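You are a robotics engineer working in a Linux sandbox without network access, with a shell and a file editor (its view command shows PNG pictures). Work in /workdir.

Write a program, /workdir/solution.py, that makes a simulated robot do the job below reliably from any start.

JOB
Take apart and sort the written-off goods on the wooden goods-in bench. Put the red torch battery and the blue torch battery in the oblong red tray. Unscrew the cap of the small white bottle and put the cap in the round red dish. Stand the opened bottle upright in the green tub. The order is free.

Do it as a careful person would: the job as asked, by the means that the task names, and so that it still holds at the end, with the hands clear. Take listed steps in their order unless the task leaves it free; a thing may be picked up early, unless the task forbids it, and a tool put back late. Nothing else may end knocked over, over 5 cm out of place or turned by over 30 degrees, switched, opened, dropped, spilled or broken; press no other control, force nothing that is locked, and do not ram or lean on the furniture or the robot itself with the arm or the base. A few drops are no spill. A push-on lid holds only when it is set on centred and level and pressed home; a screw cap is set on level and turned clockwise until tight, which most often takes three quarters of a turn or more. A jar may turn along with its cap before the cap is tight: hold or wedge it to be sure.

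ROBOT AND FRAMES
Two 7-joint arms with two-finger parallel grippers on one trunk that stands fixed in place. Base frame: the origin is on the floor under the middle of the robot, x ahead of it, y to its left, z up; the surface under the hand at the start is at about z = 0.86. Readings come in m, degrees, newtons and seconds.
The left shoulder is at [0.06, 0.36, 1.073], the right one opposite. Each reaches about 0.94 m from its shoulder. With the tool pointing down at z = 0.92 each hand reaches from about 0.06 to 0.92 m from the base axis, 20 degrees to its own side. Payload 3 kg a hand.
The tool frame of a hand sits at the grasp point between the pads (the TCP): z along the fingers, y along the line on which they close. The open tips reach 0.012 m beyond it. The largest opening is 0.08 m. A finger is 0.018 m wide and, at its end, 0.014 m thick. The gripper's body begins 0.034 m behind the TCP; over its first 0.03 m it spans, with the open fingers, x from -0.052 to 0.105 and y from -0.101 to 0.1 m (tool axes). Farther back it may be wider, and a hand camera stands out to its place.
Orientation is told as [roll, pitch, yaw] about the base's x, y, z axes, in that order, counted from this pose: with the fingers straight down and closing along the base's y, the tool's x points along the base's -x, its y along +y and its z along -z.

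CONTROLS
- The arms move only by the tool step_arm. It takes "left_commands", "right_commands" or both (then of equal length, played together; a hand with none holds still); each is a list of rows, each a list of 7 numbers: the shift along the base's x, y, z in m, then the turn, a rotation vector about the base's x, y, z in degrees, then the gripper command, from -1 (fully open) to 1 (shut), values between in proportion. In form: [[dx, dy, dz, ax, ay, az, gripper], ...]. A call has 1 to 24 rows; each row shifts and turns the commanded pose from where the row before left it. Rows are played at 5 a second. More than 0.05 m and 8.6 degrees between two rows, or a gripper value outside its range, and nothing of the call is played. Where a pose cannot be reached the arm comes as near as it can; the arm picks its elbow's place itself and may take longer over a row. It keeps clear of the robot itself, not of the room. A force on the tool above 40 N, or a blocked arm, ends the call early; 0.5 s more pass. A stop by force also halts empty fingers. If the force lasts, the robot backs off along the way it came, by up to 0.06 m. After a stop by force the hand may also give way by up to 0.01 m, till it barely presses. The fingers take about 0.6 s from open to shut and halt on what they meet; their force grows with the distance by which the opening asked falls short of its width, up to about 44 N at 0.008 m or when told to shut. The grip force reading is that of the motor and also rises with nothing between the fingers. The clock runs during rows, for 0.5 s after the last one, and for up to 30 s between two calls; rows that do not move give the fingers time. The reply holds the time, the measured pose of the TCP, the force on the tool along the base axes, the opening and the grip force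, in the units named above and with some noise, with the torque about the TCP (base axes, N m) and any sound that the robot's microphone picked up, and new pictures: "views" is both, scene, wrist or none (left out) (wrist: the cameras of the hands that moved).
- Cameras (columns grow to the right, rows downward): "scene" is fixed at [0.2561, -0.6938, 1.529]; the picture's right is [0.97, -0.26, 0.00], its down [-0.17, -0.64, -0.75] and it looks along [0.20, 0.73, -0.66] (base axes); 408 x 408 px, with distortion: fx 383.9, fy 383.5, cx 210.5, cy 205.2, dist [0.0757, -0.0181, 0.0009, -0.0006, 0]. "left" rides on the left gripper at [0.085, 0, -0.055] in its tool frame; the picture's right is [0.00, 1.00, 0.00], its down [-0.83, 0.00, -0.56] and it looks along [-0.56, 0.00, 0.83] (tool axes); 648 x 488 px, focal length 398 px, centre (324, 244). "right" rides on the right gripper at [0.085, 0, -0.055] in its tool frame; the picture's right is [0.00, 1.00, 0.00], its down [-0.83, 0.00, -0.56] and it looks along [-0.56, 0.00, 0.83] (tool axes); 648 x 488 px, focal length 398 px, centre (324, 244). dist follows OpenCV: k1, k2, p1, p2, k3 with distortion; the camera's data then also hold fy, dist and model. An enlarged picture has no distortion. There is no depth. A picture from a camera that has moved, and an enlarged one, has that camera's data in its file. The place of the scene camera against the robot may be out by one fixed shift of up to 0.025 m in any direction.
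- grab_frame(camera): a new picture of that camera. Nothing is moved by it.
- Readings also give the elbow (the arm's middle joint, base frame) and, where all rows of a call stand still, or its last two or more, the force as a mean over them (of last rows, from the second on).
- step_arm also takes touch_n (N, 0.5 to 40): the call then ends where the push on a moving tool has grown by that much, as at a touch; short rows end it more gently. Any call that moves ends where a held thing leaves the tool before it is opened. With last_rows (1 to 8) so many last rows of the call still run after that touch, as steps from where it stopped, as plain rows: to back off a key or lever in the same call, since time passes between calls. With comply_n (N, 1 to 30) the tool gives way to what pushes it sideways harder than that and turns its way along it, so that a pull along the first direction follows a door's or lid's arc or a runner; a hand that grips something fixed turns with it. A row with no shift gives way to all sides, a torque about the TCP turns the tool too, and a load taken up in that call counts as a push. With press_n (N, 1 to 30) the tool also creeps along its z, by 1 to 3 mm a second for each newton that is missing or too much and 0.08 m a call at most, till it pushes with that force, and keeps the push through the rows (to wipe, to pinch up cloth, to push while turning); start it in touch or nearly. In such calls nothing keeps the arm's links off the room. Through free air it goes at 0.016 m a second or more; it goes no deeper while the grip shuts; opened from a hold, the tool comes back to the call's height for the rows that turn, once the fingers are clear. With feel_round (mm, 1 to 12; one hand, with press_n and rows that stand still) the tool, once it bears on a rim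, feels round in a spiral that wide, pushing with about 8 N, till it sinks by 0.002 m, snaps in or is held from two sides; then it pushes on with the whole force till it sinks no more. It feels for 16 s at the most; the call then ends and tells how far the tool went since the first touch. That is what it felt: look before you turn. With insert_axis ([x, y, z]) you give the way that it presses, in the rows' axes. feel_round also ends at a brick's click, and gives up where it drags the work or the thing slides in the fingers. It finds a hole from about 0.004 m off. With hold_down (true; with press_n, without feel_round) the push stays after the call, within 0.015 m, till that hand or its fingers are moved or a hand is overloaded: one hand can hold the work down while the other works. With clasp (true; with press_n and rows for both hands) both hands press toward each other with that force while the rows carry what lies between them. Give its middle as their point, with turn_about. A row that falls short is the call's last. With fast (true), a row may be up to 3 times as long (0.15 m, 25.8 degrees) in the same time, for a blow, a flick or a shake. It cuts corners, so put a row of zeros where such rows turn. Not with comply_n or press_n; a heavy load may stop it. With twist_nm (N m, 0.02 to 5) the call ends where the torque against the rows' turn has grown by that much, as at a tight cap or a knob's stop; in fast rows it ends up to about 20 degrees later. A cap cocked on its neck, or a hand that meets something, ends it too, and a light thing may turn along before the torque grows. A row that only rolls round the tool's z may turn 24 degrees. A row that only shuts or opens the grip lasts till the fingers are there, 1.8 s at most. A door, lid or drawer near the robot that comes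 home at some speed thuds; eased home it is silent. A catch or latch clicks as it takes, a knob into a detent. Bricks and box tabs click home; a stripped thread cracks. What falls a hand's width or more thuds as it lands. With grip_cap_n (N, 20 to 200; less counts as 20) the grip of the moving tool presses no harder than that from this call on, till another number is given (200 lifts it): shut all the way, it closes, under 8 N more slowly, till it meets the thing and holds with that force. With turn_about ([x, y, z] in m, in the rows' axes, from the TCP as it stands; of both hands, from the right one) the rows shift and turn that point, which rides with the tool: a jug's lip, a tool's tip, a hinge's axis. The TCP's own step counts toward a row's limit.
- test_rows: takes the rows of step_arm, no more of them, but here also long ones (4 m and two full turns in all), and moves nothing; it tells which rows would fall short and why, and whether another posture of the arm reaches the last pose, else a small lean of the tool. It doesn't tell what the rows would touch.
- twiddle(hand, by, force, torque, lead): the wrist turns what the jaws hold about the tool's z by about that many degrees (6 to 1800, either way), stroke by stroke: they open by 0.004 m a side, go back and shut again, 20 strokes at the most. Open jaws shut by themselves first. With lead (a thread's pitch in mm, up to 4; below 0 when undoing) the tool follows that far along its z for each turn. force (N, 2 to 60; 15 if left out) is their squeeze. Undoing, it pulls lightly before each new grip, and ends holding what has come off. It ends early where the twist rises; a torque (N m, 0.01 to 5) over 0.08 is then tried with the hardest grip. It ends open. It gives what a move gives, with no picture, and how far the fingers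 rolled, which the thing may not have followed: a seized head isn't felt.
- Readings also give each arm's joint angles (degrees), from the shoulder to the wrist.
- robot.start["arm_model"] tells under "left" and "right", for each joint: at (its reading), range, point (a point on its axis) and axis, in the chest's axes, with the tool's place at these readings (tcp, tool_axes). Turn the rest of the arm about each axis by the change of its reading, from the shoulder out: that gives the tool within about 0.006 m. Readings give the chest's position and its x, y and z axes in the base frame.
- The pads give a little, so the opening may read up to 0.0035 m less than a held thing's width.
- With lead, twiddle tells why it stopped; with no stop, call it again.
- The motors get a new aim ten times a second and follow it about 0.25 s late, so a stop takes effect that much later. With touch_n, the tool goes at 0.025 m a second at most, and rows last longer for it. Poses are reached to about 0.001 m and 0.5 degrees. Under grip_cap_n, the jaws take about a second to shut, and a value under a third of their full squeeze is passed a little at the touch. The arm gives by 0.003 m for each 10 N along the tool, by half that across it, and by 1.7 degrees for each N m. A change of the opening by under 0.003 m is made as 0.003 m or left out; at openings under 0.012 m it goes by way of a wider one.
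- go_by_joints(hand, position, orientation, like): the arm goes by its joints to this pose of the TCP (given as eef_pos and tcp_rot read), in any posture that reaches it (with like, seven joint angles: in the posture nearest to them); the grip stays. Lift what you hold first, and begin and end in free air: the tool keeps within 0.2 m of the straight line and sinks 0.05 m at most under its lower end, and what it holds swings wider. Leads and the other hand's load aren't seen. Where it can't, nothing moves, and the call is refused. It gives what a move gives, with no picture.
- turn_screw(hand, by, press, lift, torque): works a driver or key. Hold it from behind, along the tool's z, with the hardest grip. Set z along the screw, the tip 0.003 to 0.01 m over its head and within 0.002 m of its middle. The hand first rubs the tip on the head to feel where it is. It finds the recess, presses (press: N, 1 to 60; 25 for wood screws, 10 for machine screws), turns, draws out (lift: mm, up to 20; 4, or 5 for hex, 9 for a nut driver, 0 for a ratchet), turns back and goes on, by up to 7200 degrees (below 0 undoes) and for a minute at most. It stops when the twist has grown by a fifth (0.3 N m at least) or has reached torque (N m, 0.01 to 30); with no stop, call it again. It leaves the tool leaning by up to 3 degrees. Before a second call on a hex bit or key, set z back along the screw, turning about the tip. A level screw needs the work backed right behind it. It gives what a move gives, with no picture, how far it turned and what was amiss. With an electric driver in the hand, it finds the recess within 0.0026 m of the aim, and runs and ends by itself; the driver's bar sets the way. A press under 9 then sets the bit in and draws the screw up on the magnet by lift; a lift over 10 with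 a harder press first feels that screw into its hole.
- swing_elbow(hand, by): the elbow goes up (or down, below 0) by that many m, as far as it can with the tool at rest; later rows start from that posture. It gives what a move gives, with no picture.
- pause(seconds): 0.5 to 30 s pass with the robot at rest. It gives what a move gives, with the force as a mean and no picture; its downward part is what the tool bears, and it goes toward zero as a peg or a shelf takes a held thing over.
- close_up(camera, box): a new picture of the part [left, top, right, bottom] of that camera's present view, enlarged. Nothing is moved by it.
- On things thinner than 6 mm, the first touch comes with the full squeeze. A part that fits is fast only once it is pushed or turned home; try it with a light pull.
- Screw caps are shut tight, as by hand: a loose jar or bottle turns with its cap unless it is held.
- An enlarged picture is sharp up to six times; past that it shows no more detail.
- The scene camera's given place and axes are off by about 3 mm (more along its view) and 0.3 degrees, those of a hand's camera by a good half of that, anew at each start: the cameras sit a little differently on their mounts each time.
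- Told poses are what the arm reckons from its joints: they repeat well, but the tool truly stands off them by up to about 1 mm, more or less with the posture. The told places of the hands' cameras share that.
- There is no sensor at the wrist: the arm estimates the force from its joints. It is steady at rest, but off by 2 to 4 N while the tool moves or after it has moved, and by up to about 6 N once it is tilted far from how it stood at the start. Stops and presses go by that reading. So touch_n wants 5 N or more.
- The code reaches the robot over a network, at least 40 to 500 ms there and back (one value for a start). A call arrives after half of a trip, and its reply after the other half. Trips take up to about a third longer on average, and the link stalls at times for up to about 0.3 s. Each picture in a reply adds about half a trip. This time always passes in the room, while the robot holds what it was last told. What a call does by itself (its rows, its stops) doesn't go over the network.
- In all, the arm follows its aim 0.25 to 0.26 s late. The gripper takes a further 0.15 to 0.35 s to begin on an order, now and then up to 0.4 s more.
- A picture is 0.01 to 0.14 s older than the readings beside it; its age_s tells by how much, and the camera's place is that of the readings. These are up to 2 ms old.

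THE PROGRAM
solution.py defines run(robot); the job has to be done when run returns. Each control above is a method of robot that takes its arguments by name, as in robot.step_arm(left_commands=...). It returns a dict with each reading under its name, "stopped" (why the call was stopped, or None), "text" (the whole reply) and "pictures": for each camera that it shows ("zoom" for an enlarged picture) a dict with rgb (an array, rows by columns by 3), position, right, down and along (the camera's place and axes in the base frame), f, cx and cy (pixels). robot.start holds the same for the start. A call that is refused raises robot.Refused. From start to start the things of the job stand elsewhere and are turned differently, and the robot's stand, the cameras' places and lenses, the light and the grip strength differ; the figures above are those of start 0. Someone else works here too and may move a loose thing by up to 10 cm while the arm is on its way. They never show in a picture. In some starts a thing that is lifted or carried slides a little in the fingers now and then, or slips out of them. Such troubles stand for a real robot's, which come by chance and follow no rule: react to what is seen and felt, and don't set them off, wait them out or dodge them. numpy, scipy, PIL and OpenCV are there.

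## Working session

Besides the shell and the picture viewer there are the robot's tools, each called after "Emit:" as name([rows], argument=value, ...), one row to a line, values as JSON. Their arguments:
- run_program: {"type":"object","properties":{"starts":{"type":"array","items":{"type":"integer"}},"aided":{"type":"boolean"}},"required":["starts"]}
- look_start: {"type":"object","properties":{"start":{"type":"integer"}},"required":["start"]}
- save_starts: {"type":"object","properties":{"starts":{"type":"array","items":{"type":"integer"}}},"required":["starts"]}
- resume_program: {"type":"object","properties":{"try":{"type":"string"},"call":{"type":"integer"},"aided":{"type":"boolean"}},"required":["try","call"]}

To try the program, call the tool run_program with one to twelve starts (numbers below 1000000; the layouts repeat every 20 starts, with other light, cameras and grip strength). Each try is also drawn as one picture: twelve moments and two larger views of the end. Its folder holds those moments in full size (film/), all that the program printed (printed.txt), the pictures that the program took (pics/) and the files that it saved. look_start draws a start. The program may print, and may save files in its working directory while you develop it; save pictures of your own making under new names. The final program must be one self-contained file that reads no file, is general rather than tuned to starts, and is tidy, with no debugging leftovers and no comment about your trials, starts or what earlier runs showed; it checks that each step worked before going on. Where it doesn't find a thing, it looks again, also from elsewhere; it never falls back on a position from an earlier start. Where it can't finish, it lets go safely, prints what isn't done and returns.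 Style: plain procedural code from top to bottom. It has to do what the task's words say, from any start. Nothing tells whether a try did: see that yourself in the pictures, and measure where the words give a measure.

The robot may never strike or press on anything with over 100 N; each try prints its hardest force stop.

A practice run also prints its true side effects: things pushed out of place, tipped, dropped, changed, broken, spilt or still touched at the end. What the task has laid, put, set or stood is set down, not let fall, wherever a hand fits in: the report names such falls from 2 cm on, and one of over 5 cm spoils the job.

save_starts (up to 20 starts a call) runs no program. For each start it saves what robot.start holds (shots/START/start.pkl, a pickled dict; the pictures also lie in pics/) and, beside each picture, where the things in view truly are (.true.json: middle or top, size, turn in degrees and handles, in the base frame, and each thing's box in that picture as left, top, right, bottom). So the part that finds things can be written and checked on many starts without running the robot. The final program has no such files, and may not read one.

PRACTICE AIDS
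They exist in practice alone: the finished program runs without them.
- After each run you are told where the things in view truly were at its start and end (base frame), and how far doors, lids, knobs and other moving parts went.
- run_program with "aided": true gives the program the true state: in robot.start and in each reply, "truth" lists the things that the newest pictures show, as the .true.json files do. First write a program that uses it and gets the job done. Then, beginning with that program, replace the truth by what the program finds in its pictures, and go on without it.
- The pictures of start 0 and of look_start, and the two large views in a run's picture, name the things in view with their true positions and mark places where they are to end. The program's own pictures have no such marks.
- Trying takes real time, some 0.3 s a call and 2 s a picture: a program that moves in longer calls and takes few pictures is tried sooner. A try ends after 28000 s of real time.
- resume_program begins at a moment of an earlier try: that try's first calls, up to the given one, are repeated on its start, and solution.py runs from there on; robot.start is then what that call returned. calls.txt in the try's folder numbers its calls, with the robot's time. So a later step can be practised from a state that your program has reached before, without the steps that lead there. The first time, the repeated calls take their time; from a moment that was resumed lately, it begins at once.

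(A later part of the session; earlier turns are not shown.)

```bash
cd /workdir && cat src/c_act.py | sed -n 1,420p
```

```text
# ---------------------------------------------------------------- moving the hands

def tool_axes(yaw, pitch):
    return turn(Z, yaw) @ turn(Y, pitch) @ np.diag([-1.0, 1.0, -1.0])


def tool_pose(job, hand):
    turned = Rotation.from_euler("xyz", job["now"][hand + "_tcp_rot"], degrees=True).as_matrix()
    return np.array(job["now"][hand + "_eef_pos"]), turned @ tool_axes(0, 0)


def tool_angles(job, hand):
    """Yaw and pitch of a hand. The yaw counts the wrist's winding, so it may pass half a turn."""
    axes = tool_pose(job, hand)[1]
    yaw = heading(axes[:, 1]) - 90
    wound = SIDE[hand] * (job["now"][hand + "_joint angles"][6] - 20)
    yaw += 360 * round((wound - yaw) / 360)
    return yaw, np.degrees(np.arctan2(-axes[:, 2] @ turn(Z, yaw)[:, 0], -axes[2, 2]))


def is_level(job, hand):
    return tool_angles(job, hand)[1] < -45


def from_shoulder(hand, place):
    return np.asarray(place)[:2] - [0.06, 0.36 * SIDE[hand]]


def reaches(hand, place):
    return np.linalg.norm(from_shoulder(hand, place)) < REACH and SIDE[hand] * place[1] > -ACROSS


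def yaw_range(hand, place):
    """The yaws that the wrist's last joint allows at a place, with the fingers down."""
    return np.sort(heading(from_shoulder(hand, place)) + SIDE[hand] * np.array([-200, 110]))


def width(job, hand):
    return job["now"][hand + "_gripper_width"]


def at_height(place, height):
    return np.array([place[0], place[1], height])


def play(job, hand, rows, **options):
    """Play rows of shifts and turns with the hand's present opening. Tells whether they ran to their end."""
    grip = 1 - 2 * job["opening"][hand] / WIDE
    rows = [[float(value) for value in (*row, grip)] for row in rows]
    for first in range(0, len(rows), 24):
        job["now"].update(job["robot"].step_arm(**{hand + "_commands": rows[first:first + 24]}, **options))
        if job["now"]["stopped"]:
            return False
    return True


def set_opening(job, hand, opening, force=SQUEEZE):
    job["opening"][hand] = min(opening, WIDE)
    play(job, hand, [np.zeros(6)] * 2, grip_cap_n=force)


def wait(job, seconds=0.5):
    job["now"].update(job["robot"].pause(seconds=seconds))


def check_holds(job):
    """Make sure that the hands still hold what they gripped."""
    for hand, load in job["load"].items():
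        if load and width(job, hand) < 0.6 * load["width"]:
            job["things"][load["name"]] = dict(carried(job, hand), lost=True)
            job["load"][hand] = None
            raise Mishap(f"the {load['name']} slipped out of the {hand} hand")


def move(job, hand, place, yaw=None, pitch=0, pace=0.03, feel=False):
    """Move a hand in a straight line, slowly if loaded. With feel it stops at a touch, and tells whether it arrived."""
    pace = min(pace, 0.012) if job["load"][hand] else pace
    start, axes = tool_pose(job, hand)
    angles = np.array(tool_angles(job, hand))
    change = np.array([angles[0] if yaw is None else yaw, pitch]) - angles
    count = int(max(np.linalg.norm(place - start) / pace, np.abs(change).sum() / 7)) + 1
    rows = []
    for row in range(1, count + 1):
        before, axes = axes, tool_axes(*(angles + change * row / count))
        rows.append([*(place - start) / count, *Rotation.from_matrix(axes @ before.T).as_rotvec(degrees=True)])
    ended = play(job, hand, rows, **({"touch_n": TOUCH} if feel else {}))
    if not ended:
        wait(job, 1)
    check_holds(job)
    reached, reached_axes = tool_pose(job, hand)
    off = np.degrees(Rotation.from_matrix(reached_axes @ axes.T).magnitude())
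    if (ended or not feel) and (np.linalg.norm(reached - place) > 0.008 or off > 5):
        raise Mishap(f"the {hand} hand did not get to {np.round(place, 3)}")
    return ended


def hang(job, hand):
    """How far the lowest point of a hand, or of its load, lies under the grasp point."""
    load = job["load"][hand]
    return max(TIPS, solid(load)[:, 2].max()) if load else TIPS


def travel_height(job, hand):
    """The height at which a hand passes over what is on the bench, with its load no higher than need be."""
    return (LOW if holds(job, hand, "bottle") and hand == job["top"] else CLEAR) + hang(job, hand)


def rise(job, hand, height):
    here = tool_pose(job, hand)[0]
    if here[2] < height - 0.005:
        move(job, hand, at_height(here, height), pace=0.02)


def travel(job, hand, place, yaw, pitch=0):
    """Go to a place with the fingers down: up, over what is in the way, and down."""
    level = travel_height(job, hand)
    if job["load"][OTHER[hand]] and np.linalg.norm((place - tool_pose(job, hand)[0])[:2]) > 0.05:
        level = max(level, HOLD_LEVEL + 0.08 + hang(job, hand))
    rise(job, hand, level)
    if not job["load"][hand]:
        job["opening"][hand] = WIDE
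    if place[2] < level - 0.005:
        move(job, hand, at_height(place, level), yaw, pitch)
    move(job, hand, place, yaw, pitch)


def beside(job, hand, back, up=0.0):
    """A place on the way along which a hand comes from its own side to where the bottle is opened."""
    return job["station"] + SIDE[hand] * back * Y + up * Z


def turn_level(job, hand):
    """Bring a hand level, camera below, pointing at the place where the bottle is opened."""
    travel(job, hand, beside(job, hand, 0.3, 0.12), -90 * SIDE[hand])
    move(job, hand, beside(job, hand, 0.22, 0.08), -90 * SIDE[hand], -90)


def draw_back(job, hand):
    """Draw a level hand back, by feel, from where the bottle is opened. Tells whether it came free."""
    here = tool_pose(job, hand)[0]
    way = 0.06 - SIDE[hand] * (here - job["station"])[1]
    return way < 0.005 or move(job, hand, here + way * SIDE[hand] * Y, pitch=-90, pace=0.005, feel=True)


def turn_down(job, hand):
    """Draw a level hand back and point its fingers down again."""
    if not is_level(job, hand):
        return
    if tool_pose(job, hand)[0][2] < HOLD_LEVEL + 0.05:
        if not draw_back(job, hand):
            raise Mishap(f"the {hand} hand is caught on something")
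        move(job, hand, beside(job, hand, 0.22, 0.08), pitch=-90)
    move(job, hand, beside(job, hand, 0.3, 0.12), -90 * SIDE[hand])


def park(job, hand):
    """Take a hand out of the way, unless it holds something."""
    place = np.array([0.33, 0.42 * SIDE[hand], 1.25])
    if not job["load"][hand] and np.linalg.norm(tool_pose(job, hand)[0] - place) > 0.01:
        turn_down(job, hand)
        travel(job, hand, place, 0)


# ---------------------------------------------------------------- looking

def kinds_of(job, name):
    return job["bottle kinds"] if name == "bottle" else [name]


def holds(job, hand, name):
    return bool(job["load"][hand]) and job["load"][hand]["name"] == name


def is_held(job, name):
    return any(holds(job, hand, name) for hand in SIDE)


def is_capped(job):
    """Whether the cap was on the bottle when that was last seen or felt."""
    bottles = [job["load"][hand] for hand in SIDE if holds(job, hand, "bottle")] + [job["things"].get("bottle")]
    return not bottles[0] or bottles[0]["kind"] == "capped bottle"


def known(job):
    """The things that rest at a known place, by name."""
    return {name: thing for name, thing in job["things"].items() if not thing.get("lost") and not is_held(job, name)}


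def containers(job):
    return [thing for name, thing in known(job).items() if name in CONTAINERS]


def carried(job, hand):
    """A hand's load in the base frame."""
    position, axes = tool_pose(job, hand)
    load = job["load"][hand]
    return {"kind": load["kind"], "middle": position + axes @ load["middle"], "axes": axes @ load["axes"]}


def take_view(job, hand):
    """A view from a hand's camera, less its fingers and its load."""
    wait(job)
    check_holds(job)
    view = make_view(job["robot"].grab_frame(camera=hand)["pictures"][hand], job["wood"][hand])
    job["wood"][hand] = view["wood"]
    load = [solid(carried(job, hand), 1.2)] if job["load"][hand] else []
    return without(view, finger_solids(*tool_pose(job, hand), width(job, hand)) + load)


def lose(job, name, why):
    job["things"][name]["lost"] = True
    raise Mishap(f"the {name} {why}")


def track(job, view, name, least=STILL_THERE):
    """See that a thing is still about where it was, and note its exact pose. Gives how far off it was."""
    before = job["things"][name]
    thing = follow(view, before, containers(job))
    off = np.linalg.norm(thing["middle"] - before["middle"])
    if thing["score"] < least or off > 0.03:
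        lose(job, name, "is not where it was expected")
    job["things"][name] = thing
    return off


def note(job, view, name, last):
    """Search a view for a thing, and note it if it shows better than so far.

    What is unlikely counts less: a thing far from its last place, or the cap on its edge.
    """
    others = [solid(thing, 1.1) for other, thing in known(job).items()
              if name in GOAL and other in GOAL and other != name and match(view, thing) > 0.25]
    others += [solid(carried(job, hand), 1.3) for hand in SIDE if job["load"][hand]]
    view = without(view, others)
    for thing in (thing for kind in kinds_of(job, name) for thing in search(view, kind, containers(job))):
        if last:
            thing["score"] -= 0.1 * ramp(np.linalg.norm((thing["middle"] - last["middle"])[:2]), 0.15, 0.3)
        if name == "cap" and not is_upright(thing):
            thing["score"] -= 0.15
        if thing["score"] > known(job).get(name, {"score": FOUND})["score"]:
            job["things"][name] = thing


def find(job, names):
    """Look from high up for those of these things whose place is not known, from more places if need be."""
    sought = {name: job["things"].get(name) for name in names if name not in known(job) and not is_held(job, name)}
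    hands = [hand for hand in SIDE if not (job["load"][hand] and is_level(job, hand))]
    rounds = [[(hand, [x, y * SIDE[hand], z], pitch) for hand in hands] for x, y, z, pitch in LOOKOUTS]
    for x, y, _ in (last["middle"] for last in sought.values() if last):
        hand = max(hands, key=lambda hand: (bool(job["load"][hand]), SIDE[hand] * y))
        place = [np.clip(x - 0.1, 0.3, 0.55), SIDE[hand] * np.clip(SIDE[hand] * y + 0.12, 0, 0.45), 1.21]
        rounds.insert(0, [(hand, place, 5)])
    for lookouts in rounds:
        if all(known(job).get(name, {"score": 0})["score"] > SURE for name in sought):
            break
        views = []
        for hand, place, pitch in lookouts:
            park(job, OTHER[hand])
            turn_down(job, hand)
            travel(job, hand, np.array(place), 0, pitch)
            views.append(take_view(job, hand))
        for name, last in sought.items():
            for view in views:
                note(job, view, name, last)
    missing = [name for name in sought if name not in known(job)]
    for name in missing:
        job["mishaps"][name] += 1
    if missing:
        raise Mishap(f"there is no sign of the {' or the '.join(missing)}")


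def look_into(job, hand, target, height, yaw=0):
    """Take a view of a whole container from this height, and note where it is."""
    box = job["things"][target]
    back = (0.055 if target == "tray" else 0.0) * turn(Z, yaw)[:, 0]
    travel(job, hand, at_height(box["middle"] - back, height), yaw)
    view = take_view(job, hand)
    track(job, view, target)
    return view


def is_inside(job, name, target):
    things = known(job)
    return name in things and target in things and depth_inside(things[target], things[name]["middle"]) > 0.012


def is_done(job, name):
    """Whether a thing has been set down, not let fall, and is in its container as it should be."""
    if name not in job["set down"] or not is_inside(job, name, GOAL[name]):
        return False
    return name != "bottle" or (is_upright(job["things"][name]) and not is_capped(job))


# ---------------------------------------------------------------- picking up and setting down

def obstacles(job, name):
    """Points on the known things other than this one; of a container, on its wall."""
    things = [thing for other, thing in known(job).items() if other != name]
    things += [carried(job, hand) for hand in SIDE if job["load"][hand] and not holds(job, hand, name)]
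    points = [np.zeros((1, 3))]
    for thing in things:
        shape = SHAPES[thing["kind"]]
        if thing["kind"] in CONTAINERS:
            points += [placed(thing, ring) for ring in np.linspace(*shape["rings"][1:3], 5)]
        else:
            points += [solid(thing), placed(thing, shape["spots"])]
    return np.vstack(points)


def room(points, place, yaw, opening, load_radius=0.0):
    """The gap that a hand, come down from above to this place, keeps from the points."""
    local = (points - place) @ tool_axes(yaw, 0)
    gaps = []
    for back, front, across, lowest in ((-0.01, 0.01, opening / 2 + 0.02, TIPS), (-0.052, 0.04, 0.102, -0.034),
                                        (0.0, 0.105, 0.025, -0.034)):
        gaps.append(np.max([back - local[:, 0], local[:, 0] - front, np.abs(local[:, 1]) - across,
                            local[:, 2] - lowest], axis=0).min())
    if load_radius:
        gaps.append(np.hypot(local[:, 0], local[:, 1]).min() - load_radius)
    return min(gaps)


def grips_on(name, thing):
    """The ways to grip a thing from above, each as place, yaw, width and a drawback in metres of room."""
    height, axis = SHAPES[thing["kind"]]["height"], thing["axes"][:, 2]
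    if is_upright(thing):
        level, size = GRIP[thing["kind"]]
        return [(thing["middle"] + (level - height / 2) * Z, yaw, size, 0) for yaw in range(-180, 181, 15)]
    middle, yaws = thing["middle"] + 0.002 * Z, np.arange(-360, 361, 90)
    if name == "bottle":
        body = middle + (BODY_GRIP - height / 2) * axis
        return [(body + shift * axis, heading(axis) + yaw, GRIP_ACROSS[name], abs(shift) / 3)
                for shift in (0, -0.01, 0.012, 0.024) for yaw in yaws[::4]]
    return ([(middle, heading(axis) + yaw, GRIP_ACROSS[name], 0) for yaw in yaws[::2]]
            + [(middle, heading(axis) + yaw, GRIP_ALONG[name], 0.012) for yaw in yaws[1::2]])


def plan_grip(job, hand, name, liked_yaw):
    """The grip on a thing that leaves most room and that the wrist allows: place, yaw, size, opening and gap."""
    thing, points = job["things"][name], obstacles(job, name)
    plans = []
    for place, wish, size, drawback in grips_on(name, thing):
        place = at_height(place, max(place[2], BENCH + FLOOR + TIPS + 0.001))
        yaw = np.clip(wish, *yaw_range(hand, place))
        gap = room(points, place, yaw, min(size + 0.026, WIDE))
        plans.append({"place": place, "yaw": yaw, "size": size, "gap": gap,
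                      "opening": min(size + np.clip(0.018 + 2 * gap, 0.01, 0.026), WIDE),
                      "merit": min(gap, 0.015) - drawback - 0.002 * abs(yaw - wish) - 3e-5 * abs(yaw - liked_yaw)})
    return max(plans, key=lambda plan: plan["merit"])


def close_on(job, hand, name, thing, size):
    """Shut the fingers on a thing, which they centre and square. If it is not of this width, open them again."""
    opening = job["opening"][hand]
    set_opening(job, hand, 0)
    wait(job)
    if abs(width(job, hand) - size) > 0.0035:
        set_opening(job, hand, opening)
        raise Mishap(f"the {hand} hand got no grip on the {name}")
    position, axes = tool_pose(job, hand)
    axis = thing["axes"][:, 2] @ axes
    squared = axis * ([0, 1, 0] if abs(axis[1]) > 0.7 else [1, 0, 1])
    squaring = Rotation.align_vectors([squared], [axis])[0].as_matrix()
    job["load"][hand] = {"name": name, "kind": thing["kind"], "width": width(job, hand),
                         "middle": (thing["middle"] - position) @ axes * [1, 0, 1],
                         "axes": squaring @ axes.T @ thing["axes"]}
    job["set down"].discard(name)


def draw_free(job, hand, name):
    """Slide the flat cap, or roll a lying thing, out of a tight place under the tips of the shut fingers."""
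    thing, points = job["things"][name], obstacles(job, name)
    shape = SHAPES[thing["kind"]]
    belly = placed(thing, min(0.033 - shape["height"] / 2, 0) * Z)
    if is_upright(thing):
        ways, lead, length = [turn(Z, angle) @ X for angle in AROUND], 0.006, 0.054
    else:
        across = np.cross(thing["axes"][:, 2], Z)
        ways, lead, length = [across, -across], -0.3 * shape["radius"], 1.4 * shape["radius"]
    way = max(ways, key=lambda way: np.linalg.norm(points - belly - 0.02 * way, axis=1).min())
    start = at_height(belly + lead * way, solid(thing)[:, 2].max() + TIPS)
    present = tool_angles(job, hand)[0]
    yaw = max(np.arange(*yaw_range(hand, start), 10),
              key=lambda yaw: min(room(points, start, yaw, 0), 0.01) - 3e-5 * abs(yaw - present))
    set_opening(job, hand, 0)
    move(job, hand, at_height(start, tool_pose(job, hand)[0][2]), yaw)
    come_down(job, hand, name, start + 0.008 * Z)
    move(job, hand, start - 0.004 * Z, pace=0.002, feel=True)
    still = [np.zeros(6)] * 3
    play(job, hand, still + [[*length / 16 * way, 0, 0, 0]] * 16 + still, press_n=TOUCH)


def aim(job, hand, name, liked_yaw):
    """Look at a thing, and bring the hand right over it with the fingers set for the grip. Gives that grip."""
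    track(job, take_view(job, hand), name, GLIMPSED)
    grip = plan_grip(job, hand, name, liked_yaw)
    job["opening"][hand] = grip["opening"]
    move(job, hand, at_height(grip["place"], tool_pose(job, hand)[0][2]), grip["yaw"])
    return grip


def come_down(job, hand, name, place):
    if not move(job, hand, place, pace=0.005, feel=True) and tool_pose(job, hand)[0][2] > place[2] + 0.004:
        lose(job, name, "could not be reached without touching something")


def pick(job, hand, name):
    """Grip a thing from above, looking at it again and again on the way down, and lift it."""
    grip = plan_grip(job, hand, name, -90 * SIDE[hand] * (job["mishaps"][name] // 2 % 2))
    travel(job, hand, at_height(grip["place"], HOVER), grip["yaw"])
    grip = aim(job, hand, name, grip["yaw"])
    over = max(solid(job["things"][name])[:, 2].max() + 0.03, BENCH + 0.08)
    come_down(job, hand, name, at_height(grip["place"], over))
    grip = aim(job, hand, name, grip["yaw"])
    thing = job["things"][name]
    if (name == "cap" or not is_upright(thing)) and grip["gap"] < -0.002:
        draw_free(job, hand, name)
        lose(job, name, "had to be drawn out of a tight place")
```

```bash
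cd /workdir && cat src/c_act.py | sed -n 420,760p; cat lg.sh; ls runs | tail -20
```

```text
        lose(job, name, "had to be drawn out of a tight place")
    come_down(job, hand, name, grip["place"])
    if colour_match(past_walls(take_view(job, hand), thing, containers(job)), thing) < 0.6:
        lose(job, name, "is no longer between the fingers")
    job["things"][name] = dict(thing, lost=True)
    close_on(job, hand, name, thing, grip["size"])
    rise(job, hand, travel_height(job, hand))


def plan_spot(job, hand, target):
    """Place and yaw of a hand at which its load rests in a container, or on the bench if there is none."""
    load = job["load"][hand]
    if target:
        box = job["things"][target]
        shifts = (0.015, -0.045, 0.045, -0.015) if target == "tray" else (0,)
        spots = [box["middle"] + shift * box["axes"][:, 0] * np.sign(box["axes"][0, 0] + 1e-6) for shift in shifts]
    else:
        spots = [job["station"] + [x, y, 0] for x in (0, -0.04, -0.08) for y in (0, 0.04, -0.04, 0.08, -0.08)]
        spots = [spot for spot in spots if reaches("left", spot) and reaches("right", spot)]
    height = BENCH + (FLOOR if target else 0) + hang(job, hand)
    radius = np.hypot(*solid(load)[:, :2].T).max()
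    points = obstacles(job, load["name"])
    options = [(at_height(spot, height), yaw) for spot in spots for yaw in sorted(range(-90, 91, 15), key=abs)
               if yaw_range(hand, spot)[0] <= yaw <= yaw_range(hand, spot)[1]]
    enough = 0.01 if target else 0.03
    gaps = [min(room(points, place, yaw, load["width"] + 0.01, radius), enough) - 3e-5 * abs(yaw)
            for place, yaw in options]
    return options[np.argmax(gaps)]


def lower(job, hand, place):
    """Lower a load till it rests."""
    lowest = max(place[2] - 0.004, place[2] - hang(job, hand) + TIPS + 0.002)
    if move(job, hand, place + 0.008 * Z, pace=0.004, feel=True):
        move(job, hand, at_height(place, lowest), pace=0.0015, feel=True)
    if tool_pose(job, hand)[0][2] > place[2] + 0.028:
        raise Mishap(f"something is in the way of the {job['load'][hand]['name']}")


def rock(job, hand, name):
    """Rock the open fingers to lever a resting thing off a pad. The flat cap only meets the ground at a steep tilt."""
    tilt = np.array([0, 0, 0, *tool_pose(job, hand)[1][:, 1]])
    step, options = (3, {"press_n": TOUCH}) if name == "cap" else (1, {})
    play(job, hand, ([step * tilt] * 9 + [-step * tilt] * 9) * 4, **options)


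def let_go(job, hand):
    """Open the fingers, only a little so that they do not jam in a container, and rise clear.

    Shutting them up there tells whether the load has caught on a pad and come along. If so, it is
    rocked free the next time that it is set down.
    """
    load, place = job["load"][hand], tool_pose(job, hand)[0]
    job["things"][load["name"]] = carried(job, hand)
    job["load"][hand] = None
    set_opening(job, hand, load["width"] + (0.008 if load["name"] == "cap" else 0.016))
    if load.get("caught"):
        rock(job, hand, load["name"])
    move(job, hand, place + 0.05 * Z, pace=0.01)
    set_opening(job, hand, 0)
    wait(job)
    if width(job, hand) > 0.6 * load["width"]:
        job["load"][hand] = dict(load, caught=True)
        raise Mishap(f"the {load['name']} has caught on a finger")
    job["set down"].add(load["name"])
    job["opening"][hand] = WIDE
    rise(job, hand, CLEAR + TIPS)


def put(job, hand, target):
    """Set a hand's load down in a container, and see that it is in there."""
    name = job["load"][hand]["name"]
    find(job, [target])
    look_into(job, hand, target, travel_height(job, hand), plan_spot(job, hand, target)[1])
    place, yaw = plan_spot(job, hand, target)
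    move(job, hand, at_height(place, travel_height(job, hand)), yaw)
    move(job, hand, place + 0.075 * Z, yaw, pace=0.02)
    if track(job, take_view(job, hand), target, GLIMPSED) > 0.015:
        raise Mishap(f"the {target} has moved")
    lower(job, hand, place)
    let_go(job, hand)
    confirm(job, hand, [name])


def confirm(job, hand, names):
    """See from above that these things are in their container."""
    rise(job, hand, BENCH + 0.29)
    view = look_into(job, hand, GOAL[names[0]], BENCH + 0.29)
    for name in names:
        track(job, view, name)
        if not is_done(job, name):
            raise Mishap(f"the {name} is not in the {GOAL[name]} as it should be")


def put_aside(job, hand):
    """Set a hand's load down at a free place on the bench."""
    turn_down(job, hand)
    place, yaw = plan_spot(job, hand, None)
    travel(job, hand, place + 0.1 * Z, yaw)
    lower(job, hand, place)
    let_go(job, hand)


def nearer_hand(place):
    return "left" if place[1] > 0 else "right"


def fetch(job, hand, name):
    """Pick a thing up. If it is out of this hand's reach, the other hand first brings it to the middle."""
    place = job["things"][name]["middle"]
    if hand != nearer_hand(place) and not reaches(hand, place):
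        park(job, hand)
        pick(job, OTHER[hand], name)
        put_aside(job, OTHER[hand])
    park(job, OTHER[hand])
    turn_down(job, hand)
    pick(job, hand, name)


# ---------------------------------------------------------------- opening the bottle

def release_body(job, top, holder):
    """The holder lets go of the bottle and draws back. If a pad catches on it, the top hand twists it free."""
    job["load"][holder] = None
    set_opening(job, holder, WIDE)
    for twist in (-30, 60, -30):
        if draw_back(job, holder):
            break
        move(job, top, tool_pose(job, top)[0], tool_angles(job, top)[0] + twist)


def hand_over(job, top, holder):
    """The holder grips the body of the bottle that hangs from the top hand."""
    if not is_level(job, holder):
        park(job, holder)
        travel(job, top, job["station"] + (GRIP["capped bottle"][0] - BODY_GRIP) * Z, 0)
        turn_level(job, holder)
        move(job, holder, beside(job, holder, 0.06), pitch=-90)
    move(job, top, job["station"] + (GRIP["capped bottle"][0] - BODY_GRIP) * Z, 0, pace=0.01)
    if not move(job, holder, beside(job, holder, 0.002), pitch=-90, pace=0.005, feel=True):
        turn_down(job, holder)
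        raise Mishap("something is in the way of the hand that is to hold the bottle")
    close_on(job, holder, "bottle", carried(job, top), GRIP_ACROSS["bottle"])


def see_in_holder(job, top, holder):
    """Measure with the top hand's camera how the bottle sits in the holder, where it may have slid."""
    view = take_view(job, top)
    grip, axes = tool_pose(job, holder)
    tilts = [turn(X, angle) for angle in (0, -10, 10, -20, 20, -35, 35)]
    fits = []
    for bottle in (reshaped(carried(job, holder), kind) for kind in job["bottle kinds"]):
        guesses = [dict(bottle, middle=grip + tilt @ (bottle["middle"] - grip) - slide * Z, axes=tilt @ bottle["axes"])
                   for slide in (0, 0.008, 0.016) for tilt in tilts]
        guesses.sort(key=lambda guess: -match(view, guess))
        fits += [refine(view, guess, [Y, Z], [X], STEPS[1:]) for guess in guesses[:4]]
    bottle = max(fits, key=lambda thing: thing["score"])
    if bottle["score"] < STILL_THERE:
        raise Mishap("the bottle is not seen in the hand that holds it")
    job["load"][holder].update(kind=bottle["kind"], middle=(bottle["middle"] - grip) @ axes,
                               axes=axes.T @ bottle["axes"])


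def top_of(bottle):
    return placed(bottle, (GRIP[bottle["kind"]][0] - SHAPES[bottle["kind"]]["height"] / 2) * Z)


def take_top(job, top, holder):
    """The top hand grips the cap, or the neck, of the bottle in the holder, which first sets it upright."""
    travel(job, top, job["station"] + 0.14 * Z, 0)
    for _ in range(3):
        see_in_holder(job, top, holder)
        axis = carried(job, holder)["axes"][:, 2]
        lean = np.degrees(np.arctan2(SIDE[holder] * axis[1], axis[2]))
        if abs(lean) < 6:
            break
        move(job, holder, job["station"], pitch=np.clip(tool_angles(job, holder)[1] - lean, -115, -65))
    place = top_of(carried(job, holder))
    job["opening"][top] = GRIP["capped bottle"][1] + 0.024
    move(job, top, place + 0.03 * Z)
    if not move(job, top, place, pace=0.005, feel=True):
        raise Mishap("something is in the way of the hand that is to grip the bottle's top")
    close_on(job, top, "bottle", carried(job, holder), GRIP[job["load"][holder]["kind"]][1])


def unscrew(job, top, holder):
    """Turn the cap off the bottle that both hands hold, and lift it clear."""
    size = job["load"][top]["width"]
    set_opening(job, holder, 0, FULL_FORCE)
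    cap = {"name": "cap", "kind": "cap", "width": size, "middle": 0.004 * Z, "axes": tool_axes(0, 0)}
    job["things"]["cap"] = dict(cap, middle=tool_pose(job, top)[0], lost=True)
    job["load"][top], job["bottle kinds"] = None, ["capped bottle", "open bottle"]
    job["now"].update(job["robot"].twiddle(hand=top, by=-720, force=SQUEEZE, torque=2, lead=-3))
    gripped = abs(width(job, top) - size) < 0.003
    if gripped and move(job, top, tool_pose(job, top)[0] + 0.03 * Z, pace=0.004, feel=True):
        job["load"] = {top: cap, holder: reshaped(job["load"][holder], "open bottle")}
        job["bottle kinds"] = ["open bottle"]
        check_holds(job)
        return
    set_opening(job, top, size + 0.02)
    raise Mishap("the cap has not come off")


# ---------------------------------------------------------------- the job

def sort_away(job, name):
    """Take a loose thing to its container."""
    hand = nearer_hand(job["things"][GOAL[name]]["middle"])
    if holds(job, OTHER[hand], name):
        put_aside(job, OTHER[hand])
    if not holds(job, hand, name):
        fetch(job, hand, name)
    put(job, hand, GOAL[name])


def make_room(job, name):
    """Take away a battery that leaves a hand no room to grip this thing: into the tray, or out of it."""
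    hand = nearer_hand(job["things"][name]["middle"])
    gap = plan_grip(job, hand, name, 0)["gap"]
    for other in (other for other in known(job) if "battery" in other and other != name):
        rest = {key: thing for key, thing in job["things"].items() if key != other}
        if gap >= min(0, plan_grip(dict(job, things=rest), hand, name, 0)["gap"] - 0.003):
            continue
        if is_inside(job, other, "tray"):
            fetch(job, hand, other)
            put_aside(job, hand)
        else:
            sort_away(job, other)
        return


def sort_bottle(job):
    """Go on with the bottle from where it is, till its cap is off or, if that is so, till it stands in the tub."""
    top, holder = job["top"], OTHER[job["top"]]
    if not is_held(job, "bottle"):
        fetch(job, top if is_upright(job["things"]["bottle"]) else holder, "bottle")
    if job["load"][holder] and not job["load"][top]:
        if not is_level(job, holder):
            turn_level(job, holder)
        if np.linalg.norm(tool_pose(job, holder)[0] - job["station"]) > 0.01:
            move(job, holder, job["station"], pitch=-90)
        take_top(job, top, holder)
    if job["load"][holder] and (not is_capped(job) or tool_pose(job, top)[0][2] < HOLD_LEVEL + 0.064):
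        release_body(job, top, holder)
    if is_capped(job):
        if not job["load"][holder]:
            hand_over(job, top, holder)
        unscrew(job, top, holder)
    else:
        park(job, holder)
        move(job, top, at_height(tool_pose(job, top)[0], travel_height(job, top)))
        put(job, top, "tub")


def give_up(job, name):
    """Set a thing down on the bench if a hand still holds it."""
    if all(holds(job, hand, name) for hand in SIDE):
        release_body(job, job["top"], OTHER[job["top"]])
    for hand in SIDE:
        if holds(job, hand, name):
            park(job, OTHER[hand])
            put_aside(job, hand)


def attempt(step, job, *arguments):
    """Run a step. Tells whether it worked, and prints why if not."""
    try:
        step(job, *arguments)
    except (Mishap, job["robot"].Refused) as mishap:
        print(f"Mishap: {mishap}.")
        return False
    return True


def work_on(job, name):
    find(job, [GOAL[name], name])
    if is_done(job, name):
        return
    if not any(job["load"].values()):
        make_room(job, name)
    if name == "bottle":
        sort_bottle(job)
    else:
        sort_away(job, name)


def check_container(job, target):
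    """See that what has been put in a container is still there."""
    names = [name for name in GOAL if GOAL[name] == target and is_done(job, name)]
    if names:
        hand = nearer_hand(job["things"][target]["middle"])
        park(job, OTHER[hand])
        confirm(job, hand, names)


def to_do(job):
    """What is left to work on. A thing that is given up while it is held gets three more tries to be set down."""
    return [name for name in GOAL if not is_done(job, name) and not (name == "cap" and is_capped(job))
            and job["mishaps"][name] < TRIES + 3 * is_held(job, name)]


def next_name(job):
    """The thing to work on: first what is in the top hand or in the bottle's way, then what is in the holder."""
    return max(to_do(job), default=None, key=lambda name: (
        holds(job, job["top"], name), name == "cap" and is_inside(job, name, "tub"), is_held(job, name),
        -(job["mishaps"][name] // 3)))


def run(robot):
    job = {"robot": robot, "now": dict(robot.start), "things": {}, "set down": set(),
           "mishaps": dict.fromkeys([*GOAL, *CONTAINERS], 0), "bottle kinds": ["capped bottle"],
           "opening": dict.fromkeys(SIDE, WIDE), "load": dict.fromkeys(SIDE),
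           "wood": {hand: bench_colour(robot.start["pictures"][hand]) for hand in SIDE}}
    attempt(find, job, [*CONTAINERS, *to_do(job)])
    bottle, tub = (job["things"].get(name, {"middle": np.zeros(3)})["middle"] for name in ("bottle", "tub"))
    job["station"] = np.clip(bottle, [0.44, -0.15, HOLD_LEVEL], [0.58, 0.15, HOLD_LEVEL])
    job["top"] = nearer_hand(tub)

    for _ in range(3):
        while name := next_name(job):
            if not attempt(work_on if job["mishaps"][name] < TRIES else give_up, job, name):
                job["mishaps"][name] += 1
                if not all(job["load"].values()):
                    attempt(find, job, to_do(job))
        checks = [attempt(check_container, job, target) for target in CONTAINERS]
        if all(checks):
            break
    for hand in SIDE:
        attempt(park, job, hand)

    for name, target in GOAL.items():
        print(f"{'Done' if is_done(job, name) else 'Not done'}: the {name} into the {target}.")
#!/bin/bash
# compact log view: lg.sh run from-regex count
sed -e 's/ q \[[^]]*\]//' -e 's/  */ /g' -e 's/stopped in //' -e 's/the force on the tool changed.*/touch/' -e 's/sort_bottle/sb/' -e 's/sort_away/sa/' $1/dev.txt | grep -v -E '^[0-9]+ [0-9.]+ [a-z_>]*(park|travel|rise|turn_down|turn_level) [^S]*$' | sed -n "/$2/,\$p" | head -${3:-30} | cut -c1-150
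033_start2178
033_start2199
034_start3000
034_start3021
034_start3042
034_start3063
034_start3084
034_start3105
034_start3126
034_start3147
034_start3168
034_start3189
035_start0
035_start2
035_start3
035_start5
035_start6
035_start7
035_start8
035_start9
```

```bash
cd /workdir && cat src/b_see.py; cat src/z_dev.py
```

```text
# ---------------------------------------------------------------- shapes

def make_shape(profile, colours, tint, oblong=None):
    """A solid from (radius, height) pairs, with a colour for each band between two of them.

    The tint is the colour by which it is first picked out. With oblong (width to length) its
    cross-section is a rounded rectangle.
    """
    count, power = (64, 14) if oblong else (24, 2)
    angle = np.arange(count) * 2 * np.pi / count
    unit = np.stack([np.cos(angle), np.sin(angle), 0 * angle], axis=1)
    unit = unit / (np.abs(unit) ** power).sum(axis=1, keepdims=True) ** (1 / power) * [1, oblong or 1, 1]
    radius, height = np.max(profile, axis=0)
    rings = np.array([unit * r + Z * (h - height / 2) for r, h in profile])
    rise = np.diff(rings, axis=0)
    shares = (0.2, 0.5, 0.8)
    spots = np.stack([rings[:-1] + share * rise for share in shares], axis=1)
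    facets = np.cross(np.roll(spots, -1, axis=2) - np.roll(spots, 1, axis=2), rise[:, None])
    return {"rings": rings, "spots": spots.reshape(-1, 3), "facets": facets.reshape(-1, 3),
            "colours": np.repeat(colours, len(shares) * count), "palette": sorted(set(colours)), "tint": tint,
            "radius": radius, "height": height, "oblong": oblong}


CELL = [(0, 0), (0.0164, 0), (0.0164, 0.0585), (0, 0.0585)]
LETTERS = np.mgrid[-0.01:0.01:9j, -0.01:0.01:9j, -0.022:0.022:15j].reshape(3, -1).T
BODY = [(0, 0), (0.0235, 0), (0.026, 0.004), (0.026, 0.062), (0.0225, 0.071), (0.0178, 0.077)]
SHAPES = {
    "red battery": make_shape(CELL, ["pale", "red", "pale"], "red"),
    "blue battery": make_shape(CELL, ["pale", "blue", "pale"], "blue"),
    "capped bottle": make_shape(BODY + [(0.0178, 0.081), (0.0215, 0.081), (0.0215, 0.098), (0, 0.098)],
                                ["pale"] * 9, "pale"),
    "open bottle": make_shape(BODY + [(0.0178, 0.086), (0, 0.086)], ["pale"] * 7, "pale"),
    "cap": make_shape([(0, 0), (0.021, 0), (0.021, 0.016), (0, 0.016)], ["pale"] * 3, "pale"),
    "dish": make_shape([(0, 0), (0.037, 0), (0.06, 0.035), (0, 0.035)], ["red"] * 3, "red"),
    "tray": make_shape([(0, 0), (0.098, 0), (0.099, 0.044), (0, 0.044)], ["red"] * 3, "red", 0.687),
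    "tub": make_shape([(0, 0), (0.068, 0), (0.0695, 0.059), (0, 0.059)], ["green"] * 3, "green", 0.886),
}


def turn(axis, degrees):
    return Rotation.from_rotvec(np.asarray(axis) * degrees, degrees=True).as_matrix()


def placed(thing, points):
    """Points of a thing's shape in the base frame. A thing is a dict with kind, middle and axes."""
    return points @ thing["axes"].T + thing["middle"]


def solid(thing, scale=1.0):
    return placed(thing, scale * SHAPES[thing["kind"]]["rings"].reshape(-1, 3))


def reshaped(thing, kind):
    """The same thing as another kind, with its foot at the same place."""
    growth = SHAPES[kind]["height"] - SHAPES[thing["kind"]]["height"]
    return dict(thing, kind=kind, middle=thing["middle"] + growth / 2 * thing["axes"][:, 2])


def is_upright(thing):
    return thing["axes"][2, 2] > 0.9


def heading(vector):
    return np.degrees(np.arctan2(vector[1], vector[0]))


def depth_inside(container, point):
    """How far a point lies inside a container's rim, seen from above; below 0 outside."""
    rim = placed(container, SHAPES[container["kind"]]["rings"][-2])[:, :2]
    return cv2.pointPolygonTest((rim * 1000).astype(np.float32), (point[0] * 1000, point[1] * 1000), True) / 1000


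# ---------------------------------------------------------------- pictures

def ramp(value, low, high):
    return np.clip((value - low) / (high - low), 0, 1)


def project(view, points):
    rays = points - view["position"]
    depth = np.maximum(rays @ view["along"], 0.01)
    return np.stack([view["cx"] + view["f"] * (rays @ view["right"]) / depth,
                     view["cy"] + view["f"] * (rays @ view["down"]) / depth], axis=-1)


def sample(image, pixels):
    pixels = np.atleast_2d(pixels).astype(np.float32)
    values = cv2.remap(image, pixels.reshape(-1, pixels.shape[-2], 2), None, cv2.INTER_LINEAR)
    return values.reshape(pixels.shape[:-1] + image.shape[2:])


def chroma_of(light):
    """Red and blue over green, from the logarithms of all three."""
    return light[..., [0, 2]] - light[..., [1]]


def bench_colour(picture):
    """The middle one of the colours that a picture shows on the bench, which is mostly bare wood."""
    points = np.mgrid[0.3:0.7:0.01, -0.5:0.5:0.01, BENCH:BENCH:1j].reshape(3, -1).T
    rgb = sample(picture["rgb"], project(picture, points))
    return np.median(chroma_of(np.log(rgb[rgb.any(axis=1)] + 8.0)), axis=0)


def wood_colour(chroma, guess):
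    """The commonest colour near the guess: the bench's wood, as this camera shows it."""
    values = chroma[::4, ::4].reshape(-1, 2)
    for reach in (0.2, 0.12, 0.08, 0.08):
        near = values[np.linalg.norm(values - guess, axis=1) < reach]
        if len(near) > len(values) / 10:
            guess = np.median(near, axis=0)
    return guess


def make_view(picture, wood):
    """A picture with its colour maps, taken relative to the wood."""
    view = dict(picture)
    light = np.log(cv2.GaussianBlur(picture["rgb"].astype(np.float32), (0, 0), 0.8) + 8)
    chroma = chroma_of(light)
    view["light"], view["wood"] = light, wood_colour(chroma, wood)
    red, blue = np.moveaxis(chroma - view["wood"].astype(np.float32), -1, 0)
    redness, blueness = 0.85 * red + 0.52 * blue, 0.85 * blue - 0.52 * red
    view["blue"] = ramp(blue - 0.1 * np.maximum(red, 0), 0.42, 0.54)
    view["red"] = ramp(redness, 0.1, 0.24) * (1 - view["blue"])
    view["green"] = ramp(-redness, 0.1, 0.25)
    view["pale"] = ramp(blueness, 0.08, 0.2) * ramp(np.abs(redness), 0.25, 0.13) * (1 - view["blue"])
    around = cv2.morphologyEx(redness, cv2.MORPH_CLOSE, cv2.getStructuringElement(cv2.MORPH_ELLIPSE, (11, 11)))
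    view["print"] = ramp(around - redness, 0.25, 0.45) * ramp(around, 0.4, 0.6) * (1 - view["blue"])
    view["open"] = np.ones(redness.shape, np.float32)
    return view


def without(view, solids):
    """A view less what these solids cover, each given by points on it."""
    view = dict(view, open=view["open"].copy())
    for points in solids:
        cv2.fillConvexPoly(view["open"], cv2.convexHull(project(view, points).astype(np.int32)), 0)
    return view


def past_walls(view, thing, containers):
    """A view less those parts of the containers' walls that stand between the camera and a thing."""
    panels = []
    for box in containers if thing["kind"] not in CONTAINERS else []:
        foot, rim = placed(box, SHAPES[box["kind"]]["rings"][1:3])
        corners = np.stack([foot, rim, np.roll(rim, 1, axis=0), np.roll(foot, 1, axis=0)], axis=1)
        normals = np.cross(corners[:, 3] - foot, rim - foot)
        sides = [((point - foot) * normals).sum(axis=1) for point in (view["position"], thing["middle"])]
        panels += list(corners[sides[0] * sides[1] < 0])
    return without(view, panels)


def finger_solids(position, axes, width):
    """The two fingers of a hand, each as the corners of its tip and of its shank."""
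    tip = [(x, y, z) for x in (-0.012, 0.012) for y in (-0.002, 0.018) for z in (-0.012, 0.014)]
    shank = [(x, y, z) for x in (-0.014, 0.014) for y, z in ((0.006, 0), (0.019, 0.006), (0.01, -0.04), (0.04, -0.04))]
    return [position + ((np.array(part) + Y * width / 2) * [1, side, 1]) @ axes.T
            for part in (tip, shank) for side in (-1, 1)]


def rim_of(points):
    """Where each ray from the origin leaves the points' convex hull, and the outward direction there."""
    corners = cv2.convexHull(points.reshape(-1, 2).astype(np.float32))[:, 0]
    outward = (np.roll(corners, -1, axis=0) - corners)[:, ::-1] * [1, -1]
    outward /= np.linalg.norm(outward, axis=1, keepdims=True) + 1e-12
    slope = RAYS @ outward.T + 1e-12
    reach = (corners * outward).sum(axis=1) / slope
    leave = np.where(slope > 0, reach, np.inf)
    hit = leave.min(axis=1) > np.where(slope < 0, reach, 0).max(axis=1)
    return np.where(hit, leave.min(axis=1), 0), outward[leave.argmin(axis=1)]


def outline(view, thing):
    """Pixels round a thing's outline in a picture, the outward direction at each, and whether each is of use.

    Of no use is the metal end of a lying battery, which mirrors the bench. The side of a cap in a container
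    takes on that colour, so there only its top counts.
    """
    middle = project(view, thing["middle"])
    rings = project(view, placed(thing, SHAPES[thing["kind"]]["rings"])) - middle
    if thing["kind"] == "cap" and thing.get("inside") and is_upright(thing):
        middle, rings = middle + rings[-1, 0], rings[-2:] - rings[-1, 0]
    radius, outward = rim_of(rings[:len(BODY)])
    if "bottle" in thing["kind"]:
        top_radius, top_outward = rim_of(rings[len(BODY) - 1:])
        radius, outward = np.maximum(radius, top_radius), np.where((top_radius > radius)[:, None], top_outward, outward)
    useful = np.ones(len(RAYS), bool)
    end_on = (view["position"] - thing["middle"]) @ thing["axes"][:, 2]
    if "battery" in thing["kind"] and not is_upright(thing) and abs(end_on) > 0.04:
        useful = rim_of(rings[-2 if end_on > 0 else 1])[0] < radius - 0.5
    return middle + RAYS * radius[:, None], outward, useful


def border_match(view, thing):
    """How well a picture shows a border all along a thing's outline, and what share of that is in view."""
    pixels, outward, useful = outline(view, thing)
    scale = view["f"] / ((thing["middle"] - view["position"]) @ view["along"])
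    steps = 0.8 + scale * np.array([0.0003, 0.0015, 0.004])
    pairs = pixels + np.array([-steps, steps])[..., None, None] * outward
    seen = sample(view["open"], pairs).min(axis=0) * useful
    inner, outer = np.stack([sample(view[colour], pairs) for colour in SHAPES[thing["kind"]]["palette"]], axis=1)
    contrast = ramp(np.abs(np.diff(sample(view["light"], pairs), axis=0)[0]).max(axis=-1), 0.04, 0.2)
    alike = np.minimum((inner * outer).sum(axis=0), 1)
    border = np.maximum(np.minimum(inner.sum(axis=0), 1) - alike * (1 - 0.75 * contrast), 0)
    border, seen = (border * seen).mean(axis=0), seen.mean(axis=0)
    whole = border.sum() / max(seen.sum(), 1)
    weakest_third = ((THIRDS @ border + 4 * whole) / (THIRDS @ seen + 4)).min()
    return np.sqrt(whole * weakest_third), seen.mean()


def colour_match(view, thing):
    """How well a picture shows a thing's colours on the faces that are turned toward it.

    In a search each colour has to show in its own place; a thing that is expected there may show any of them.
    """
    shape = SHAPES[thing["kind"]]
    spots = placed(thing, shape["spots"])
    facing = np.maximum(((view["position"] - spots) * (shape["facets"] @ thing["axes"].T)).sum(axis=1), 0)
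    spots = project(view, spots)
    facing = facing * sample(view["open"], spots)
    doubt = 0.02 * facing.sum() + 1e-12
    shown = {colour: sample(view[colour], spots) for colour in shape["palette"]}
    bands = {colour: shape["colours"] == colour for colour in (shown if is_upright(thing) else [shape["tint"]])}
    if view.get("searched"):
        tests = [(facing * band, shown[colour]) for colour, band in bands.items()]
    else:
        tests = [(facing * sum(bands.values()), np.minimum(sum(shown.values()), 1))]
    return ramp(min((weight @ hits + 0.5 * doubt) / (weight.sum() + doubt) for weight, hits in tests), 0.0, 0.55)


def print_match(view, thing):
    """How well a picture shows the lettering that tells a lying red battery from the red containers."""
    if thing["kind"] != "red battery" or is_upright(thing) or not view.get("searched"):
        return 1.0
    spots = placed(thing, LETTERS)
    return ramp(sample(view["print"], project(view, spots)).mean(), 0.005, 0.04)


def match(view, thing):
    """How well a picture shows the thing in this pose, from 0 to 1."""
    if (thing["middle"] - view["position"]) @ view["along"] < 0.04:
        return 0.0
    border, shown = border_match(view, thing)
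    return float((border * shown + UNSEEN * (1 - shown)) * colour_match(view, thing) * print_match(view, thing))


def refine(view, thing, shifts, pivots, steps=STEPS):
    """Shift a thing along the shifts and turn it about the pivots till it matches best."""
    best = dict(thing, score=match(view, thing))
    for step in steps:
        moves = [(sign * step * np.asarray(way), np.eye(3)) for way in shifts for sign in (1, -1)]
        moves += [(0, turn(axis, sign * step * 1200)) for axis in pivots for sign in (1, -1)]
        for _ in range(12):
            before = best
            for shift, rotation in moves:
                trial = dict(best, middle=best["middle"] + shift, axes=rotation @ best["axes"])
                trial["score"] = match(view, trial)
                if trial["score"] > best["score"] + STICK * step:
                    best = trial
            if best is before:
                break
    return best


def likely_places(view, colour, radius, height, count):
    """Places on the bench over which a picture shows a patch of this colour and about this size."""
    cell = 0.004
    grid = np.stack(np.meshgrid(np.arange(0.15, 1.0, cell), np.arange(-0.8, 0.8, cell), indexing="ij"), axis=-1)
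    pixels = project(view, np.dstack([grid, np.full(grid.shape[:2], BENCH + height)]))
    patch = sample(view[colour] * view["open"], pixels)
    size = radius / cell
    middle = cv2.GaussianBlur(patch, (0, 0), 0.6 * size)
    merit = (middle - 0.7 * cv2.GaussianBlur(patch, (0, 0), 1.6 * size)) * (middle > 0.2)
    places = []
    while len(places) < count and merit.max() > 0.05:
        row, column = np.unravel_index(merit.argmax(), merit.shape)
        places.append(grid[row, column])
        cv2.circle(merit, (int(column), int(row)), int(0.55 * size), 0, -1)
    return places


def resting(kind, place, axes, containers):
    """A thing of this kind at rest on the bench, or on the floor of the container it is in."""
    shape = SHAPES[kind]
    inside = kind not in CONTAINERS and any(depth_inside(box, place) > 0.01 for box in containers)
    rise = shape["height"] / 2 if axes[2, 2] > 0.9 else shape["radius"]
    middle = np.array([*place[:2], BENCH + FLOOR * inside + rise])
    return {"kind": kind, "axes": axes, "inside": inside, "middle": middle}


def settle(view, guess, containers, steps=STEPS):
    """The pose at rest, near a guess, that matches a picture best."""
    thing = resting(guess["kind"], guess["middle"], guess["axes"], containers)
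    turns = SHAPES[thing["kind"]]["oblong"] or not is_upright(thing)
    return refine(past_walls(view, thing, containers), thing, [X, Y], [Z] if turns else [], steps)


def follow(view, thing, containers):
    """The pose at rest, within a few centimetres of where a thing was, that matches a picture best."""
    span = np.arange(-2, 3) * 0.007
    guesses = [resting(thing["kind"], thing["middle"] + [x, y, 0], thing["axes"], containers)
               for x in span for y in span]
    clear = past_walls(view, thing, containers)
    merits = [match(clear, guess) - STICK * np.linalg.norm(guess["middle"] - thing["middle"]) for guess in guesses]
    return settle(view, guesses[np.argmax(merits)], containers)


def is_in_wall(thing, containers):
    depths = (depth_inside(box, thing["middle"]) for box in containers)
    return thing["kind"] not in CONTAINERS and any(-0.003 < depth < 0.017 for depth in depths)


def search(view, kind, containers):
    """The poses at rest, standing and lying, in which a picture shows a thing of this kind best."""
    shape, view = SHAPES[kind], dict(view, searched=True)
    families = [[turn(Z, yaw) for yaw in range(0, 180, 15)] if shape["oblong"] else [np.eye(3)]]
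    if kind not in CONTAINERS:
        ends = (0, 180) if "bottle" in kind else (0,)
        families += [[turn(Z, end + yaw) @ turn(Y, 90) for yaw in range(0, 180, 30)] for end in ends]
    places = likely_places(view, shape["tint"], shape["radius"], shape["height"] / 2, 90)
    if "battery" in kind:
        places += likely_places(view, "pale", shape["radius"], shape["height"], 10)
    if kind == "red battery":
        view["lettered"] = ramp(cv2.GaussianBlur(view["print"], (0, 0), 10), 0, 0.06)
        places += likely_places(view, "lettered", shape["radius"], shape["radius"], 15)
    found = []
    for family in families:
        guesses = [resting(kind, place, axes, containers) for place in places for axes in family]
        guesses = [guess for guess in guesses if not is_in_wall(guess, containers)]
        guesses.sort(key=lambda guess: (
            -np.prod(border_match(view, guess)) * colour_match(view, guess) * print_match(view, guess)))
        rough = [settle(view, guess, containers, STEPS[:2]) for guess in guesses[:10]]
        rough.sort(key=lambda thing: -thing["score"])
        found += [thing for thing in rough if not is_in_wall(thing, containers)][:1]
    return [settle(view, thing, containers) for thing in found]

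# ---- development wrapper
import pickle, sys, time, traceback
_real_run = run
_LOG = []
_OUT = open('dev.txt', 'w')
def _say(*a): print(*a, file=_OUT); _OUT.flush()
def _where():
    names=[f.name for f in traceback.extract_stack() if f.name in _FUNCS and f.name not in ('run','play','move','wait','set_opening','take_view','attempt','work_on')]
    return '>'.join(names[-3:])
class _Spy:
    def __init__(s, r): s.r=r; s.start=r.start; s.Refused=r.Refused; s.n=0; _LOG.append(('start', r.start)); s.T={}; s.truth=r.start.get('truth',[]); s.t=0
    def __getattr__(s, name):
        def call(**kw):
            if s.n>900: raise SystemExit('too many calls')
            try: r=getattr(s.r,name)(**kw)
            except s.Refused as e: _say('REFUSED',name,e); raise
            s.n+=1; w=_where(); _LOG.append((w,r)); s.t=r.get('time',s.t)
            h=kw.get('hand') or kw.get('camera') or next((k[:-9] for k in kw if k.endswith('_commands')),None)
            extra=''.join(' ## '+l for l in r['text'].split('\n') if 'heard' in l or 'rolled' in l or 'strokes:' in l)
            if r.get('stopped'): extra+=' STOP '+r['stopped'][:75]
            if h and h+'_eef_pos' in r:
                _say(s.n,r['time'],w,h[0].upper(),r[h+'_eef_pos'],'yaw',round(r[h+'_tcp_rot'][2]),'F',r[h+'_contact_force'],'w',r[h+'_gripper_width'],'g',r[h+'_grasp_force'],'q',np.round(r[h+'_joint angles']).astype(int).tolist(),extra)
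            elif extra: _say(s.n,name,extra)
            if r.get('truth'): s.truth=r['truth']
            return r
        return call
_TN={'red battery':'torch battery','blue battery':'torch battery','bottle':'pill bottle','cap':'lid','dish':'ball dish','tray':'faulty goods tray','tub':'food waste tub'}
def _err(job,name,t):
    c=[x for x in job['robot'].truth if x['name']==_TN[name] and 'centre' in x]
    if not c: return ''
    m=t['middle']+(0.048-SHAPES[t['kind']]['height']/2)*t['axes'][:,2]*(name=='bottle')
    x=min(c,key=lambda x:np.linalg.norm(m-x['centre'])); return 'err %s tilt %s'%(((m-x['centre'])*1000).round().astype(int),x.get('tilt'))
def _desc(job,name,t): return ' '.join(map(str,(name,t['middle'].round(4),'U' if is_upright(t) else 'L%d'%heading(t['axes'][:,2]),round(t.get('score',0),2),_err(job,name,t))))
_note=note
def note(job, view, name, last):
    b=known(job).get(name); _note(job, view, name, last); t=known(job).get(name)
    _say('     note',_desc(job,name,t) if t is not b else name+' -')
_follow=follow; _last=[None]
def follow(*a): _last[0]=_follow(*a); return _last[0]
_track=track
def track(job, view, name, *a):
    try: off=_track(job, view, name, *a)
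    except Mishap: _say('     track FAILED',_desc(job,name,_last[0])); raise
    _say('     track',_desc(job,name,_last[0]),'off %.1f'%(off*1000)); return off
_refine=refine; _best=[None]
def refine(*a):
    t=_refine(*a)
    if _best[0] is None or t['score']>_best[0]['score']: _best[0]=t
    return t
_see=see_in_holder
def see_in_holder(job, top, holder):
    _best[0]=None
    try: _see(job, top, holder)
    finally:
        if _best[0]: _say('     in holder',_desc(job,'bottle',_best[0]),'axis',_best[0]['axes'][:,2].round(2))
_print=print; _R=[None]
def print(*a, **k):
    if not k:
        _print('PRINT',*a,file=_OUT)
        if str(a[0]).startswith('Done'): return
        a=('%.0f'%_R[0].t,)+a
    _print(*a, **k)
_FUNCS={k for k,v in globals().items() if callable(v) and not k.startswith('_')}
def run(robot):
    _R[0]=_Spy(robot)
    try: (globals().get('_test') or _real_run)(_R[0])
    except BaseException: _say(traceback.format_exc()); raise
    finally: pickle.dump(_LOG, open('log.pkl','wb'))
```

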